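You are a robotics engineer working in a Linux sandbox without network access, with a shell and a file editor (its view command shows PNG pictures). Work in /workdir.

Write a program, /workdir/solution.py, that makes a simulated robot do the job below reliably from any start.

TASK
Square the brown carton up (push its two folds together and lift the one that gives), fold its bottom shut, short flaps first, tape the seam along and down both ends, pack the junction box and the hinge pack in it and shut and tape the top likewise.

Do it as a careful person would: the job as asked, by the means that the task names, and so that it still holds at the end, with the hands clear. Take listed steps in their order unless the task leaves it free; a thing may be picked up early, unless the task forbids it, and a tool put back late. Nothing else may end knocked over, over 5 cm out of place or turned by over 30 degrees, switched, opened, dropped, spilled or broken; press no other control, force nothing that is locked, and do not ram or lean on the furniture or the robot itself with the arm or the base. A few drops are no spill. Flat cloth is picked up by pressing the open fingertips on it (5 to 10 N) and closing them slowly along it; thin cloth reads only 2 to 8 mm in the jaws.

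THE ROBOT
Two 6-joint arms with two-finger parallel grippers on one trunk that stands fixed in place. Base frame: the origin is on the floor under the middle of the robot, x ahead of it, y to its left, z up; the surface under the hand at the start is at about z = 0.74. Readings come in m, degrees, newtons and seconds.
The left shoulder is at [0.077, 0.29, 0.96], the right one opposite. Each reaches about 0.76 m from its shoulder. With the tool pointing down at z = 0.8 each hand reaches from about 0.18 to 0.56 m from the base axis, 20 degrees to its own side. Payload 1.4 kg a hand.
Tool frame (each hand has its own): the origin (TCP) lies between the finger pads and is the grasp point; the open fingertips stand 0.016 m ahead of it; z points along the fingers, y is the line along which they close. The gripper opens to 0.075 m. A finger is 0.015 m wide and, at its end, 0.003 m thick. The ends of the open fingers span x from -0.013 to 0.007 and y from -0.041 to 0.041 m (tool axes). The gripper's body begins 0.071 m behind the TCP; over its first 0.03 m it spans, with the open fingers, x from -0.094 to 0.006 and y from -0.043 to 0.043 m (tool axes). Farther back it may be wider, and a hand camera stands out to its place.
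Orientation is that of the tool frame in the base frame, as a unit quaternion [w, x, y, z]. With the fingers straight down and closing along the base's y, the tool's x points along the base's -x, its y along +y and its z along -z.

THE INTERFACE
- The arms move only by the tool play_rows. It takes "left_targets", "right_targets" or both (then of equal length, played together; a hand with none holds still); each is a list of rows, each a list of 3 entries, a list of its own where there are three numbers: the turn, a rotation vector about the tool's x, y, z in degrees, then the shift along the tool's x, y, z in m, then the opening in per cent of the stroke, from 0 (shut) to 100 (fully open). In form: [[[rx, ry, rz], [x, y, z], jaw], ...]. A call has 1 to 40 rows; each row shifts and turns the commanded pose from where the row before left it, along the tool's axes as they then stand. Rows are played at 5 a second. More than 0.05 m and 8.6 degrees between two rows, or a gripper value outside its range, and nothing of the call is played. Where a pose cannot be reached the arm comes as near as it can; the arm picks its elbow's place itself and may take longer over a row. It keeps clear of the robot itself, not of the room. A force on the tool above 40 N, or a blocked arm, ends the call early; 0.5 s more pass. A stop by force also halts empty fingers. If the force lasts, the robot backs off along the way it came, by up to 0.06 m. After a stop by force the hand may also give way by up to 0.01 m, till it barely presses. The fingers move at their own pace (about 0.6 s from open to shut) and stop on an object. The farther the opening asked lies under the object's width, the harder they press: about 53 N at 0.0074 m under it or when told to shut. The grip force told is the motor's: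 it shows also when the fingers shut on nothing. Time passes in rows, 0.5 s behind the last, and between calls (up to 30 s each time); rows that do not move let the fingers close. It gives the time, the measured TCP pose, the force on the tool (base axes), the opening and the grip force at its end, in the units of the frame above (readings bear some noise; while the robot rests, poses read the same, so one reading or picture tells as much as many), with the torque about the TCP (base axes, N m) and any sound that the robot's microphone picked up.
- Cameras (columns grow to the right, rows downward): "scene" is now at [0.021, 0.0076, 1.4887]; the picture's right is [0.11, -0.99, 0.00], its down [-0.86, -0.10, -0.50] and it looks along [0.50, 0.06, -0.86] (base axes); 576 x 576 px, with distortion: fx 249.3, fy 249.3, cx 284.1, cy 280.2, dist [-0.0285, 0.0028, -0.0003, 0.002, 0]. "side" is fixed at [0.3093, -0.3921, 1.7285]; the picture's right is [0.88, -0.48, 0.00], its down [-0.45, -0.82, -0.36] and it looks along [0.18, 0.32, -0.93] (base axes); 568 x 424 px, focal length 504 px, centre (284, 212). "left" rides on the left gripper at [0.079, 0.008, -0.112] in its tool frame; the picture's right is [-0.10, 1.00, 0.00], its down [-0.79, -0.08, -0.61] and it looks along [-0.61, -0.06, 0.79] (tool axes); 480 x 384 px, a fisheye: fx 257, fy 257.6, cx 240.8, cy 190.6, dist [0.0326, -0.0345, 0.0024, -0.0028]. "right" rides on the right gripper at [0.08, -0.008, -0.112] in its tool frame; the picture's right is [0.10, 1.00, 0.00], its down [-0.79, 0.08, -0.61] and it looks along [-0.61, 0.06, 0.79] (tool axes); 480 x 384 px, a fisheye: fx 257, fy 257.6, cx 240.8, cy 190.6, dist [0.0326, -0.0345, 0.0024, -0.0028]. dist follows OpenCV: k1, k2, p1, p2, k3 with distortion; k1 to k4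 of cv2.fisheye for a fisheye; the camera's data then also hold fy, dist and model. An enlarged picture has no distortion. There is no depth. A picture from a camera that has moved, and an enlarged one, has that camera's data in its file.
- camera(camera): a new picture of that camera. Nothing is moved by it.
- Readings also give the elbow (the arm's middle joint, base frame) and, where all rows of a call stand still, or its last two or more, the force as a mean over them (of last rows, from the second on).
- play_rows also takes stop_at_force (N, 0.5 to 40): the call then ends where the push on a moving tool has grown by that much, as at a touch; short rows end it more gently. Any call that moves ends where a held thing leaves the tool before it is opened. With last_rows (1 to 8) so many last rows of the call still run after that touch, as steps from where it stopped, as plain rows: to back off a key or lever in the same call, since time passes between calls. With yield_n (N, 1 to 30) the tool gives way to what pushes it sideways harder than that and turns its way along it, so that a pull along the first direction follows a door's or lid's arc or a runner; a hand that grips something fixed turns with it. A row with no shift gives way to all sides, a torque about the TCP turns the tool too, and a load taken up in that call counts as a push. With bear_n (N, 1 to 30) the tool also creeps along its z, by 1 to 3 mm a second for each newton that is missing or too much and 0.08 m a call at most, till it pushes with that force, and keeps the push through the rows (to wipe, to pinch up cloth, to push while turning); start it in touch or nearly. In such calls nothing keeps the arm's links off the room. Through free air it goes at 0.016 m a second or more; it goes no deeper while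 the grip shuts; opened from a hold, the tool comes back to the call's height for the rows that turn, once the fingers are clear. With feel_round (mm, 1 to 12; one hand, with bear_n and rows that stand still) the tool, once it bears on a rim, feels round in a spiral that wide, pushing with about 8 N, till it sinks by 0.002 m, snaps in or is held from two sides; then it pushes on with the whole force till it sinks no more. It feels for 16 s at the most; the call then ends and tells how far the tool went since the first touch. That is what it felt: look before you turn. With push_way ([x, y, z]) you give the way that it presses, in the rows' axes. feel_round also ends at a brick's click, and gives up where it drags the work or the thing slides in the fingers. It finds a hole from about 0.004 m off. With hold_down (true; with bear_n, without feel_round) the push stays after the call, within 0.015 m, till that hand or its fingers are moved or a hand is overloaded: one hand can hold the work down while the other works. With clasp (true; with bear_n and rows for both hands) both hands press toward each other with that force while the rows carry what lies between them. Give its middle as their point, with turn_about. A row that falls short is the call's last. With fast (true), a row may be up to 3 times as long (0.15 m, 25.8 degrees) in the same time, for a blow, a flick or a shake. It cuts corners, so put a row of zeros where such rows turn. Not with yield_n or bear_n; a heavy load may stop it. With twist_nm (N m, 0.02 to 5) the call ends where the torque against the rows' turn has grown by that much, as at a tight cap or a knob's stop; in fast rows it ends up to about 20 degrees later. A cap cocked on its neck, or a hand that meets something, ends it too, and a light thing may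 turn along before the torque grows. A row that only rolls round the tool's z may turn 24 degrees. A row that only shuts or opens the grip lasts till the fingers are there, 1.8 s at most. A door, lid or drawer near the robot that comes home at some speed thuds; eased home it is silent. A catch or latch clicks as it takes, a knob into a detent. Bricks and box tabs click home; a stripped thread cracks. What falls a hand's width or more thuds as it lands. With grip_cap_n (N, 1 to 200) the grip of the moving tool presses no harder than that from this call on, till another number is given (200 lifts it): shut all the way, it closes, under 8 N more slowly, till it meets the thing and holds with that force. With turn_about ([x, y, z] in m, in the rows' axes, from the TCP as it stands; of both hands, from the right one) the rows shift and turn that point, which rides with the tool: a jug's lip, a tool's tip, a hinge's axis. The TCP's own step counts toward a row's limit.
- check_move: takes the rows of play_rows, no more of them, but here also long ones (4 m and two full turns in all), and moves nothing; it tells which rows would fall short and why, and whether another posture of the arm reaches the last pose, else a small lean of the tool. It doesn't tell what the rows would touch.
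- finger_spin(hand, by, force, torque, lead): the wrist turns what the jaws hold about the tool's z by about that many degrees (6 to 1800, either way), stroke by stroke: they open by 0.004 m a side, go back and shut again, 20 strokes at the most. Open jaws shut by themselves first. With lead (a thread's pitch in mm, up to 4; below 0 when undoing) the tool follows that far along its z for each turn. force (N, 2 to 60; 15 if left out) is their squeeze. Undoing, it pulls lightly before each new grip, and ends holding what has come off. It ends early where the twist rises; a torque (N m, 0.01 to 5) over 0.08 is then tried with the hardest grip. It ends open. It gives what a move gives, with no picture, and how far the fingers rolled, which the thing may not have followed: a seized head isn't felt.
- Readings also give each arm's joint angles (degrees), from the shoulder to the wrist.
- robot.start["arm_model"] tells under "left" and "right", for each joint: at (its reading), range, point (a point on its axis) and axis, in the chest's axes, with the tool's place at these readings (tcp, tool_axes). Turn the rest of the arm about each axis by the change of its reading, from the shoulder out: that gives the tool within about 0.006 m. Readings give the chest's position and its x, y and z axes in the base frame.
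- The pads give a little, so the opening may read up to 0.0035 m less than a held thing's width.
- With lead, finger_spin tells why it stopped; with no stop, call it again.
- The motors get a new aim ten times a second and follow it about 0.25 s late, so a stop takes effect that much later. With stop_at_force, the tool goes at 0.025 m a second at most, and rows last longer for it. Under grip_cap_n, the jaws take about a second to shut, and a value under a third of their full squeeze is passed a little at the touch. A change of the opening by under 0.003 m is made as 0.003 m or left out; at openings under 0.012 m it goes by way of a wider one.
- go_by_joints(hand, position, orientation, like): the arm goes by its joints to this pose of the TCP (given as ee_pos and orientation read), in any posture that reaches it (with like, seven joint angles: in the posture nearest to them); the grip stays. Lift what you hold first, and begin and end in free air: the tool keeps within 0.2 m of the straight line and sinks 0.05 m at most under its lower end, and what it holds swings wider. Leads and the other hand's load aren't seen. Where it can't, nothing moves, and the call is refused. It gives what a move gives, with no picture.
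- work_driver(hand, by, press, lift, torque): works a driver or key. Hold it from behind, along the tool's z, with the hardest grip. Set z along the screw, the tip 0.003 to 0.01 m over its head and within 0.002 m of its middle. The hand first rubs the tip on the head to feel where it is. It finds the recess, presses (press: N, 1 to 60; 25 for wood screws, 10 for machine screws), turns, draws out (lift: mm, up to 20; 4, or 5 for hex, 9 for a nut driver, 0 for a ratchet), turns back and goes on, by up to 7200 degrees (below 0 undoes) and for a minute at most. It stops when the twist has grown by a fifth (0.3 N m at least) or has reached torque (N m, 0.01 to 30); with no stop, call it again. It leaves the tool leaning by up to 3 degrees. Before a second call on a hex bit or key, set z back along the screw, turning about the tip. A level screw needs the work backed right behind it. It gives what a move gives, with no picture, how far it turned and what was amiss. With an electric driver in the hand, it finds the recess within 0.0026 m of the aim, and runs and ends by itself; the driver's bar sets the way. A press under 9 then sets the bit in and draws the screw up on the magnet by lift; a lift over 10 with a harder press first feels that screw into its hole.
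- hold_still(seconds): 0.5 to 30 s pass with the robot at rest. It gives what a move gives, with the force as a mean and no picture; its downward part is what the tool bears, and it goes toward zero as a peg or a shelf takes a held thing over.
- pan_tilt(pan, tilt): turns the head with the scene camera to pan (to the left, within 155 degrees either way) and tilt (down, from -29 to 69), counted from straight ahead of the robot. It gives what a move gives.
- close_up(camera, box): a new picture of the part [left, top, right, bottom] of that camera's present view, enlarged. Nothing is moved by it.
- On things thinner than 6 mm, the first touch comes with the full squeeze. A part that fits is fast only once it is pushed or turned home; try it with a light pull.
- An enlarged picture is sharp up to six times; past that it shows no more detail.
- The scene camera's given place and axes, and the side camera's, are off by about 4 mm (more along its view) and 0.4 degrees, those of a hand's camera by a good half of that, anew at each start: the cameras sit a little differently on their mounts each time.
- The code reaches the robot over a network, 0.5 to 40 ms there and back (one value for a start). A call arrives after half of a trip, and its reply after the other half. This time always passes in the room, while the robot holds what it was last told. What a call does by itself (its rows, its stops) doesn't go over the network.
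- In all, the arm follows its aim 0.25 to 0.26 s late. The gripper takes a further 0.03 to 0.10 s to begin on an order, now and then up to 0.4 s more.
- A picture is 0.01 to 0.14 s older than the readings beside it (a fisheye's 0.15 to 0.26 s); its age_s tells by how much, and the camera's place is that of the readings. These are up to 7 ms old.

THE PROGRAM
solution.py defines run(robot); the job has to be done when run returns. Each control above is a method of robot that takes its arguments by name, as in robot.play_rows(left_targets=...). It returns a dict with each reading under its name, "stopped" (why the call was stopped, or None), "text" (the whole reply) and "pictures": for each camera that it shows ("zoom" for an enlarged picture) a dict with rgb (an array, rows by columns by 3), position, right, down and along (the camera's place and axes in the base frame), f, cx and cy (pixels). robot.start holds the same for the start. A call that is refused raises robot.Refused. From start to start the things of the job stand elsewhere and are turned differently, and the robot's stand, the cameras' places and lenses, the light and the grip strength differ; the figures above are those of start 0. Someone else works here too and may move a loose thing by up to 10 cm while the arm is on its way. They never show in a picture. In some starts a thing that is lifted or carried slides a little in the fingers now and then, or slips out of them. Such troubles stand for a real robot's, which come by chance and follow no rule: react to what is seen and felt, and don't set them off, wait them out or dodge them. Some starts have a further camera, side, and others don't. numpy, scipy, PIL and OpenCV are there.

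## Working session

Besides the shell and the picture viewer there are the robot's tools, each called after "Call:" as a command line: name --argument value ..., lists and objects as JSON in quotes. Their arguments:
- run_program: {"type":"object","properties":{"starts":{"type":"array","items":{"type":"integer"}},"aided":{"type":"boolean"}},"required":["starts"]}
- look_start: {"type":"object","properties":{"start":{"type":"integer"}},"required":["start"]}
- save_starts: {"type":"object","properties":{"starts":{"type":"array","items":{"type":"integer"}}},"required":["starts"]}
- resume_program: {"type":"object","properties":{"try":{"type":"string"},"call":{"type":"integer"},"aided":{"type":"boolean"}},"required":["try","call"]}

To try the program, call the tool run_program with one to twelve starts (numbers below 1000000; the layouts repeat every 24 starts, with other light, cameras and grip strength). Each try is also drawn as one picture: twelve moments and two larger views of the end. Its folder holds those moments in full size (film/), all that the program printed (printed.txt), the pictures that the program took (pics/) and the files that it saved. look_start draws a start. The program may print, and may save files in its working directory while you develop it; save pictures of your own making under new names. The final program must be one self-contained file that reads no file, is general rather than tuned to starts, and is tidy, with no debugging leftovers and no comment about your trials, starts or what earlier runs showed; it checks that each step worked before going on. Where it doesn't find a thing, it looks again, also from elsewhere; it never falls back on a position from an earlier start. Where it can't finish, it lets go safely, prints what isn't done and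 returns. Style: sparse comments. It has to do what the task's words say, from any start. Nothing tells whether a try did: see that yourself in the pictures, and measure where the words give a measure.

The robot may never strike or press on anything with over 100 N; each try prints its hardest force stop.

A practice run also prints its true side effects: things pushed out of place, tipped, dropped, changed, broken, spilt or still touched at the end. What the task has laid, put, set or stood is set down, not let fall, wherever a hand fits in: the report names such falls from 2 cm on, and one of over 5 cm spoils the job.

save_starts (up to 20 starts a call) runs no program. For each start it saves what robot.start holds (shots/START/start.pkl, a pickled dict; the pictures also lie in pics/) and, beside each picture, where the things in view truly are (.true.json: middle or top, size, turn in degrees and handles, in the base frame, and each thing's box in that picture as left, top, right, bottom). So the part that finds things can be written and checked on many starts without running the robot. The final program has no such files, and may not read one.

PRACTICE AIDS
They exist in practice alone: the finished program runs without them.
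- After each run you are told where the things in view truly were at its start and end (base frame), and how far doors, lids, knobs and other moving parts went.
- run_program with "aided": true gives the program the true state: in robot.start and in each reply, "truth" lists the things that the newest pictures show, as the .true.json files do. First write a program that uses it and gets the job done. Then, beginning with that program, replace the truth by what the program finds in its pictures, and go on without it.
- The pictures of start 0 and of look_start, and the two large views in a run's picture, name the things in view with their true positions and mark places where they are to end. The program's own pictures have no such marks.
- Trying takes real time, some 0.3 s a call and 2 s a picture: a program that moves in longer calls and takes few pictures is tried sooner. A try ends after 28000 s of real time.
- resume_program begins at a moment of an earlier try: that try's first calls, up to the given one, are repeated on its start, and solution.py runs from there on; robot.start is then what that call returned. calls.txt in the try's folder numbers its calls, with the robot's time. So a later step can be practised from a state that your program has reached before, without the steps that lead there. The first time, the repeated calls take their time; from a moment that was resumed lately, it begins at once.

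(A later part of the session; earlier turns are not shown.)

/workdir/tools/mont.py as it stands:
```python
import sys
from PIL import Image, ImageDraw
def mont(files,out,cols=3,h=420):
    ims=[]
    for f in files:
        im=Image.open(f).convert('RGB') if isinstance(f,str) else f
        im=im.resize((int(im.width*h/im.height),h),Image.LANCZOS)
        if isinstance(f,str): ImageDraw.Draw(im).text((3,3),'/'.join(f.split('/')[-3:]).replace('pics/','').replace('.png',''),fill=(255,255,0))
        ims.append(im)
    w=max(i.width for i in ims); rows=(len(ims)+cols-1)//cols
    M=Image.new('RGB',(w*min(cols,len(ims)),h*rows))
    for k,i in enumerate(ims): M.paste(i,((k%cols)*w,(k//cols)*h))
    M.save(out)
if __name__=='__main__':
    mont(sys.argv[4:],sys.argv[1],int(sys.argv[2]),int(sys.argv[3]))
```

```bash
cd /workdir && sed -n 183,194p runs/175_start273/calls.txt | tr '\n' ';'; sed -n 108,118p runs/175_start271/calls.txt | tr '\n' ';'; ls runs/175_start273/pics/*.png | xargs -n1 basename | tr '\n' ' ' | cut -c600-1500; echo; ls runs/175_start271/pics/*.png | xargs -n1 basename | tr '\n' ' ' | cut -c400-900; cat src/shut.py
```

```text
183 344.9 s play_rows;184 347.1 s play_rows;185 349.0 s play_rows;186 349.0 s camera;187 350.2 s play_rows;188 351.1 s play_rows;189 354.6 s play_rows;190 354.6 s close_up;191 357.3 s play_rows;192 358.1 s go_by_joints;193 358.8 s go_by_joints;194 359.5 s play_rows;108 186.1 s play_rows;109 188.2 s play_rows;110 191.1 s play_rows;111 191.1 s close_up;112 192.2 s close_up;113 196.9 s play_rows;114 199.7 s play_rows;115 201.9 s play_rows;116 202.6 s go_by_joints;117 203.3 s go_by_joints;118 204.1 s play_rows;35_zoom.png 148_zoom.png 149_zoom.png 150_zoom.png 168_zoom.png 180_zoom.png 189_zoom.png 200_zoom.png 209_zoom.png 211_zoom.png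 214_right.png 220_right.png 224_zoom.png 234_zoom.png 236_zoom.png 237_zoom.png 240_right.png 255_zoom.png 256_zoom.png 258_right.png 273_zoom.png 276_right.png 290_zoom.png 291_zoom.png 294_right.png 305_zoom.png 306_zoom.png 307_zoom.png 308_zoom.png 314_zoom.png 316_zoom.png 318_right.png 324_right.png 328_zoom.png 332_zoom.png 343_zoom.png 344_zoom.png 345_zoom.png 351_zoom.png 353_zoom.png 355_right.png 361_right.png 365_zoom.png 370_zoom.png 373_zoom.png 375_zoom.png 377_zoom.png 379_zoom.png 381_zoom.png 383_zoom.png 385_zoom.png 387_zoom.png 389_zoom.png 410_zoom.png 419_zoom.png 422_zoom.png 426_zoom.png 429_zoom.png 430_zoom.png 435_zoom.png 437_zoom.png 439_right.png 446_right.png 450_zoom.png 454_zoom.png 457_zoom.png 459_zoom.png 461_zoom.png 463_zo

png 047_zoom.png 048_zoom.png 049_zoom.png 050_zoom.png 051_zoom.png 054_zoom.png 057_left.png 071_zoom.png 073_zoom.png 082_zoom.png 085_left.png 098_zoom.png 099_zoom.png 105_zoom.png 106_zoom.png 127_zoom.png 128_zoom.png 135_zoom.png 136_zoom.png 148_zoom.png 151_zoom.png 153_left.png 165_zoom.png 166_zoom.png 191_zoom.png 192_zoom.png 201_zoom.png 213_zoom.png 214_zoom.png 232_zoom.png 243_zoom.png 252_zoom.png 262_zoom.png 271_zoom.png 273_zoom.png 275_right.png 282_right.png 286_zoom.png 2


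ENDS = dict(left=7, right=5)
ROLLED = 63


def rim(K, angle, i):
    """The middle of the crease of the standing carton's upper flap i; x points inward and z up."""
    W = K @ boards(angle, ())[i % 4][0]
    return pose(at(W, Y * CREASES[i % 2]), rot(Z, heading(W[:3, 2])))


def astride(flip, lean, tilt):
    """The tool in the axes of a rim, closing across it."""
    return rot(Y, -lean) @ down(flip * 90, tilt)


class Closer(Turner):
    """Shuts the upper end of the standing carton."""

    holding = None

    def fold(self, K, angle, flaps, top=100):
        """Folds both short flaps in, each with the pad of an open finger."""
        bot, start = self.bot, min(flaps[5], flaps[7])

        def hand(s, tilt, a, gap=0.002, force=0.0):
            E = rim(K, angle, ENDS[s])
            R = E[:3, :3] @ astride(SIGN[s], np.interp(a, (0, 60), (25, 35)), tilt)
            point = vec(0.006 * np.clip(tilt / 20, 0, 1), SIGN[s] * 0.019, 0.016)
            T = tip(at(E, rot(Y, a) @ (-gap, -SIGN[s] * 0.022, 0.051)), R, point)
            return pressing(s, T, E[:3, :3] @ rot(Y, max(a - 10, 0)) @ X * force, point) if force else T, point

        def felt(s):
            x, _, z = at(inv(rim(K, angle, ENDS[s])) @ bot.hand(s), hand(s, tilts[s], 0)[1])
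            return vec(z - 0.002, x)

        options = np.arange(0, 29, 4)  # tilted farther, the finger rides on the near flap
        tilts = {s: options[np.argmax(np.min([ease(s, np.array([hand(s, tilt, a)[0] for tilt in options]),
                                                   self.around(K, angle, bent(flaps, {5: a, 7: a}), but=i), 0.038)
                                              for a in np.linspace(start, top, 4)], 0))] for s, i in ENDS.items()}; print("fold", tilts)
        ready = {s: hand(s, tilts[s], flaps[i], 0.013)[0] for s, i in ENDS.items()}
        self.travel(self.around(K, angle, flaps), dict.fromkeys(SIDES, 85), **{s: shifted(T, Z * 0.05) for s, T in ready.items()})
        bot.play(**{s: bot.line(s, T, speed=0.06) for s, T in ready.items()})
        bot.play(**{s: bot.line(s, hand(s, tilts[s], start, force=1)[0], speed=0.03) for s in SIDES}, jaws=dict.fromkeys(SIDES, 51)); st("touch", *SIDES)
        now, force = start, 2.5
        for _ in range(14):
            aim = min(now + 14, top)
            bot.play(**{s: [blend(bot.cmd[s], hand(s, tilts[s], aim, force=force)[0], t) for t in (0.5, 1)] for s in SIDES})
            now = heading(felt("left") + felt("right")); st(f"fold {now:.0f} {force:.1f}", *SIDES)
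            force = np.clip(force + np.clip((aim - now - 3) / 5, -1, 2), 1, 8)
            if now > top - 6:
                break
        self.robot.hold_still(seconds=3)
        bot.play(**{s: [hand(s, tilts[s], top - 25 * t, force=force * max(0, 0.6 - t))[0] for t in np.linspace(0.2, 1, 5)] for s in SIDES})
        bot.play(**{s: bot.line(s, shifted(bot.cmd[s], Z * 0.075), speed=0.07) for s in SIDES}); st("released", *SIDES)

    def nip(self, K, angle, flaps):
        """Squeezes the right short flap toward its wall so that it stays down."""
        bot, E = self.bot, rim(K, angle, 5)
        options = [(lean, tilt, aside) for lean in (10, 15, 20) for tilt in range(-16, 33, 4) for aside in (0, 0.012, 0.024, 0.036)]
        hand = lambda lean, tilt, aside, inside, h, wide: tip(at(E, (inside, aside, h)), E[:3, :3] @ astride(-1, lean, tilt), vec(0, wide / 2, 0.016))
        way = (0.036, 0.055, 0.056), (0.036, -0.042, 0.056), (0.028, -0.042, 0.029)
        solids = self.around(K, angle, bent(flaps, {5: 180, 7: 95}))
        score = np.min([ease("right", np.array([hand(*o, *w) for o in options]), solids, w[2] + 0.012) for w in way], 0); print("nip", score.max().round(2), options[score.argmax()])
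        over, deep, shut = (hand(*options[score.argmax()], *w) for w in way)
        self.travel(self.around(K, angle, flaps), dict(right=75), right=over)
        bot.go("right", pressing("right", deep, -Z * 2), speed=0.04, rest=1); st("deep", *SIDES)
        if bot.force("right")[2] > 12:
            raise Stopped("the hand does not get astride the wall")
        bot.settle(right=deep)
        bot.go("right", shifted(bot.cmd["right"], (shut - deep)[:3, 3]), jaw=39, rest=25, grip_cap_n=200); st("nipped", *SIDES)
        bot.go("right", deep, over, jaw=75, speed=0.05); st("free", *SIDES)

    def pinch(self, K, angle, flaps, i):
        """Pinches a long flap at its right corner; gives the hand's way between two angles of the flap."""
        bot, E, flip = self.bot, rim(K, angle, i), i - 5
        hand = lambda lead, tilt, a: E @ pose(rot(Y, a) @ (0, -0.086 * flip, 0.057), astride(flip, -max(a, lead), tilt))
        options = [(lead, tilt) for lead in (-12, 0, 12, 24) for tilt in range(0, 100, 5)]
        score = np.min([ease("right", np.array([hand(*o, a) for o in options]) @ pose(-Z * back), self.around(K, angle, bent(flaps, {i: a}), but=i), wide)
                        for a, back, wide in ((flaps[i], 0.05, 0.04), (flaps[i], 0, 0.04), (30, 0.05, 0.02), (45, 0, 0), (ROLLED, 0, 0))], 0)
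        score = np.minimum(score, 1) - [abs(lead) / 150 + abs(tilt - 65) / 500 for lead, tilt in options]; print("roll", score.max().round(2), options[score.argmax()])
        way = lambda a: hand(*options[score.argmax()], a)
        self.travel(self.around(K, angle, flaps), dict(right=53), right=way(flaps[i]) @ pose(-Z * 0.05))
        bot.go("right", way(flaps[i]), speed=0.06)
        bot.grip("right", 0, grip_cap_n=45); st("pinch", *SIDES)
        return lambda a, b, push: [pressing("right", way(a + t * (b - a)), -Z * np.interp(t, (0, 1), push), ORIGIN)
                                   for t in np.linspace(0, 1, 2 + int(abs(b - a) / 5))]

    def lid_hold(self, K, h, aside=0.0, u=-0.068):
        lean = np.interp(np.linalg.norm(K[:2, 3] - BASE["left"][:2]), (0.52, 0.56), (50, 60))
        return tip(at(K, (u, HEIGHT + h, aside)), down(heading(K[:3, 0]) + 22, lean), vec(0.006, 0, 0.016))

    def straddle(self, K, angle, flaps):
        aside = FLAP / 2 * (np.sin(np.radians(flaps[4])) - np.sin(np.radians(flaps[6])))
        self.travel(self.around(K, angle, flaps), dict(left=100), left=self.lid_hold(K, 0.08, aside)); st("over", "left")
        self.bot.go("left", self.lid_hold(K, 0.045, aside), self.lid_hold(K, 0.035), speed=0.04); st("astride", "left")

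    def press(self, K):
        """Presses both long flaps flat with the left hand and keeps it there."""
        self.bot.go("left", pressing("left", self.lid_hold(K, 0.015), -Z * 6), speed=0.04, jaw=75); st("on", "left")
        self.bot.go("left", pressing("left", self.lid_hold(K, 0), -Z * 16), speed=0.05, jaw=55, rest=1); st("on", "left")

    def shut(self):
        """Folds the short flaps and then the long ones, each time going on from what is seen; ends with the left hand on the lid."""
        stretch, nipped = np.interp(np.linalg.norm(self.site[:2] - BASE["left"][:2]), (0.565, 0.6), (0, 1)), False
        for _ in tries(14, "the flaps do not stay shut"):
            self.see_flaps()
            if self.pressed():
                return
            leaning = self.bot.force("left")[2] > 10 and not self.holding
            if not (leaning or self.holding):
                self.turn_to(self.site, -107 + 5 * stretch, 1.6 - 0.5 * stretch)
            K, angle, flaps = self.carton
            (far, right, near, left), after = flaps[4:], {}
            with self.guarded():
                if leaning:
                    self.lift_off()
                    after = {4: min(far, 50), 6: min(near, 50)}
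                elif max(far, near) < 22 and min(left, right) < 45:
                    self.fold(K, angle, flaps)
                    after = {5: 55, 7: 55}
                elif far < 22:
                    self.hold_down(-0.025)
                    springy, nipped = right < 80 or not nipped, True
                    (self.nip if springy else self.roll_far)(K, angle, flaps)
                    after = {5: 90, 7: 102} if springy else {4: 32}
                else:
                    if near < 22:
                        self.hold_down(0.005)
                    (self.roll_near if near < 42 else self.straddle)(K, angle, flaps)
                    self.press(self.carton[0])
                    after = dict.fromkeys(range(4, 8), 90)
            self.carton = *self.carton[:2], bent(flaps, after)

    def stand_back(self):
        self.holding = None
        super().stand_back()

    def recover(self):
        self.holding = None
        super().recover()

    def hold_down(self, aside):
        """Holds the left short flap down with the left fingertips, so far beyond its middle."""
        bot, (K, angle, flaps) = self.bot, self.carton
        F = rim(K, angle, 7)
        if not self.holding:
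            stations = [(at(F, (0.034, v, h)), self.around(K, angle, bent(flaps, {4: far, 5: 90, 6: near}), but=7))
                        for v, h, far, near in ((-0.025, 0.004, 40, 0), (-0.025, 0.004, 64, 0), (0.005, 0.004, 31, 40), (0.005, 0.07, 31, 40))]
            self.holding = attitude("left", stations, like=down(heading(F[:3, 0]) + 22, 50))[0], None; print("hold", self.holding[0][:, 2].round(1), self.holding[0][:, 0].round(1))
        L, before = self.holding
        hold = lambda v, h: touch(at(F, (0.034, v, h)), Z, L)
        if before == aside:
            return
        if before is None:
            self.travel(self.around(K, angle, flaps), dict(left=0), left=hold(aside, 0.07))
        else:
            bot.go("left", hold(before, 0.016), speed=0.04)
        over = hold(aside, 0.016 + 0.034 / np.tan(np.radians(np.clip(flaps[7], 45, 90))))
        bot.go("left", over, speed=0.05, rest=1)
        fix = (over - bot.hand("left"))[:3, 3] * (1, 1, 0)
        bot.go("left", shifted(hold(aside, 0), fix), pressing("left", shifted(hold(aside, -0.005), fix), -Z * 3), speed=0.04); st("held", "left")
        self.holding = L, aside

    def let_go(self):
        self.bot.grip("right", 25)
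        self.bot.go("right", self.bot.cmd["right"] @ pose(-Z * 0.055)); st("free", *SIDES)

    def roll_far(self, K, angle, flaps):
        way = self.pinch(K, angle, flaps, 4)
        self.bot.play(right=way(flaps[4], ROLLED, (0, 2.5)), rest=20); st("rolled", *SIDES)
        self.bot.play(right=way(ROLLED, 32, (2.5, 0)))
        self.let_go()

    def roll_near(self, K, angle, flaps):
        """Rolls the near flap in and keeps it there till the left hand has caught both long flaps."""
        bot, way = self.bot, self.pinch(K, angle, flaps, 6)
        bot.play(right=way(flaps[6], 42, (0, 3.5))); st("rolled", *SIDES)
        if self.holding:
            bot.go("left", shifted(bot.hand("left") @ pose(-Z * 0.035), Z * 0.055), speed=0.06); st("out", *SIDES)
            self.holding = None
        bot.play(right=way(42, ROLLED, (3.5, 4))); st("rolled", *SIDES)
        fit, *self.carton = self.find_carton(self.look(K[:3, 3], 0.46), K, angle, bent(flaps, {6: ROLLED}))
        if fit < 0.7:
            raise Stopped("the carton is not as it should be")
        self.straddle(*self.carton)
        bot.play(right=way(ROLLED, 45, (4, 0))); st("back", *SIDES)
        self.let_go()

    def pressed(self):
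        """Whether the left hand rests on the flat lid."""
        K, _, flaps = self.carton
        u, h, aside = at(inv(K) @ self.bot.hand("left"), TIP)
        return min(flaps[4], flaps[6]) > 75 and abs(h - HEIGHT) < 0.012 and abs(aside) < 0.017 and abs(u) < 0.095

    def lift_off(self):
        self.bot.go("left", self.bot.hand("left"), shifted(self.bot.hand("left"), Z * 0.08)); st("off")
        self.rest()
```

```bash
cd /workdir && python3 tools/mont.py v/a.png 7 230 $(for n in 224 234 237 240 255 256 258 273 276 290 291 294 305 306 308 314 316 328 332 343 344; do ls runs/175_start273/pics/${n}_*.png; done); sed -n 200,262p runs/175_start273/calls.txt | sed 's/ s / /;s/play_rows/p/' | tr '\n' ';'
```

```text
200 370.7 p;201 370.7 close_up;202 374.6 close_up;203 389.4 p;204 389.4 camera;205 392.8 p;206 393.5 p;207 395.0 p;208 396.1 p;209 399.3 p;210 400.0 go_by_joints;211 400.7 go_by_joints;212 401.4 p;213 402.9 p;214 403.7 p;215 405.2 p;216 407.6 p;217 411.1 p;218 411.1 close_up;219 415.5 close_up;220 430.9 p;221 430.9 camera;222 434.2 p;223 435.0 p;224 436.5 p;225 437.6 p;226 440.2 p;227 440.9 go_by_joints;228 441.6 go_by_joints;229 442.3 p;230 443.8 p;231 444.5 p;232 446.1 p;233 448.7 p;234 452.1 p;235 452.1 close_up;236 464.5 p;237 464.5 camera;238 467.8 p;239 468.6 p;240 470.1 p;241 471.4 p;242 475.4 p;243 476.1 go_by_joints;244 476.9 go_by_joints;245 477.6 p;246 479.1 p;247 479.8 p;248 481.3 p;249 483.8 p;250 487.2 p;251 487.2 close_up;252 487.6 close_up;253 498.7 p;254 498.7 camera;255 502.1 p;256 502.8 p;257 504.1 p;258 505.4 p;259 506.6 p;260 507.7 p;261 508.8 p;262 509.9 p;
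```

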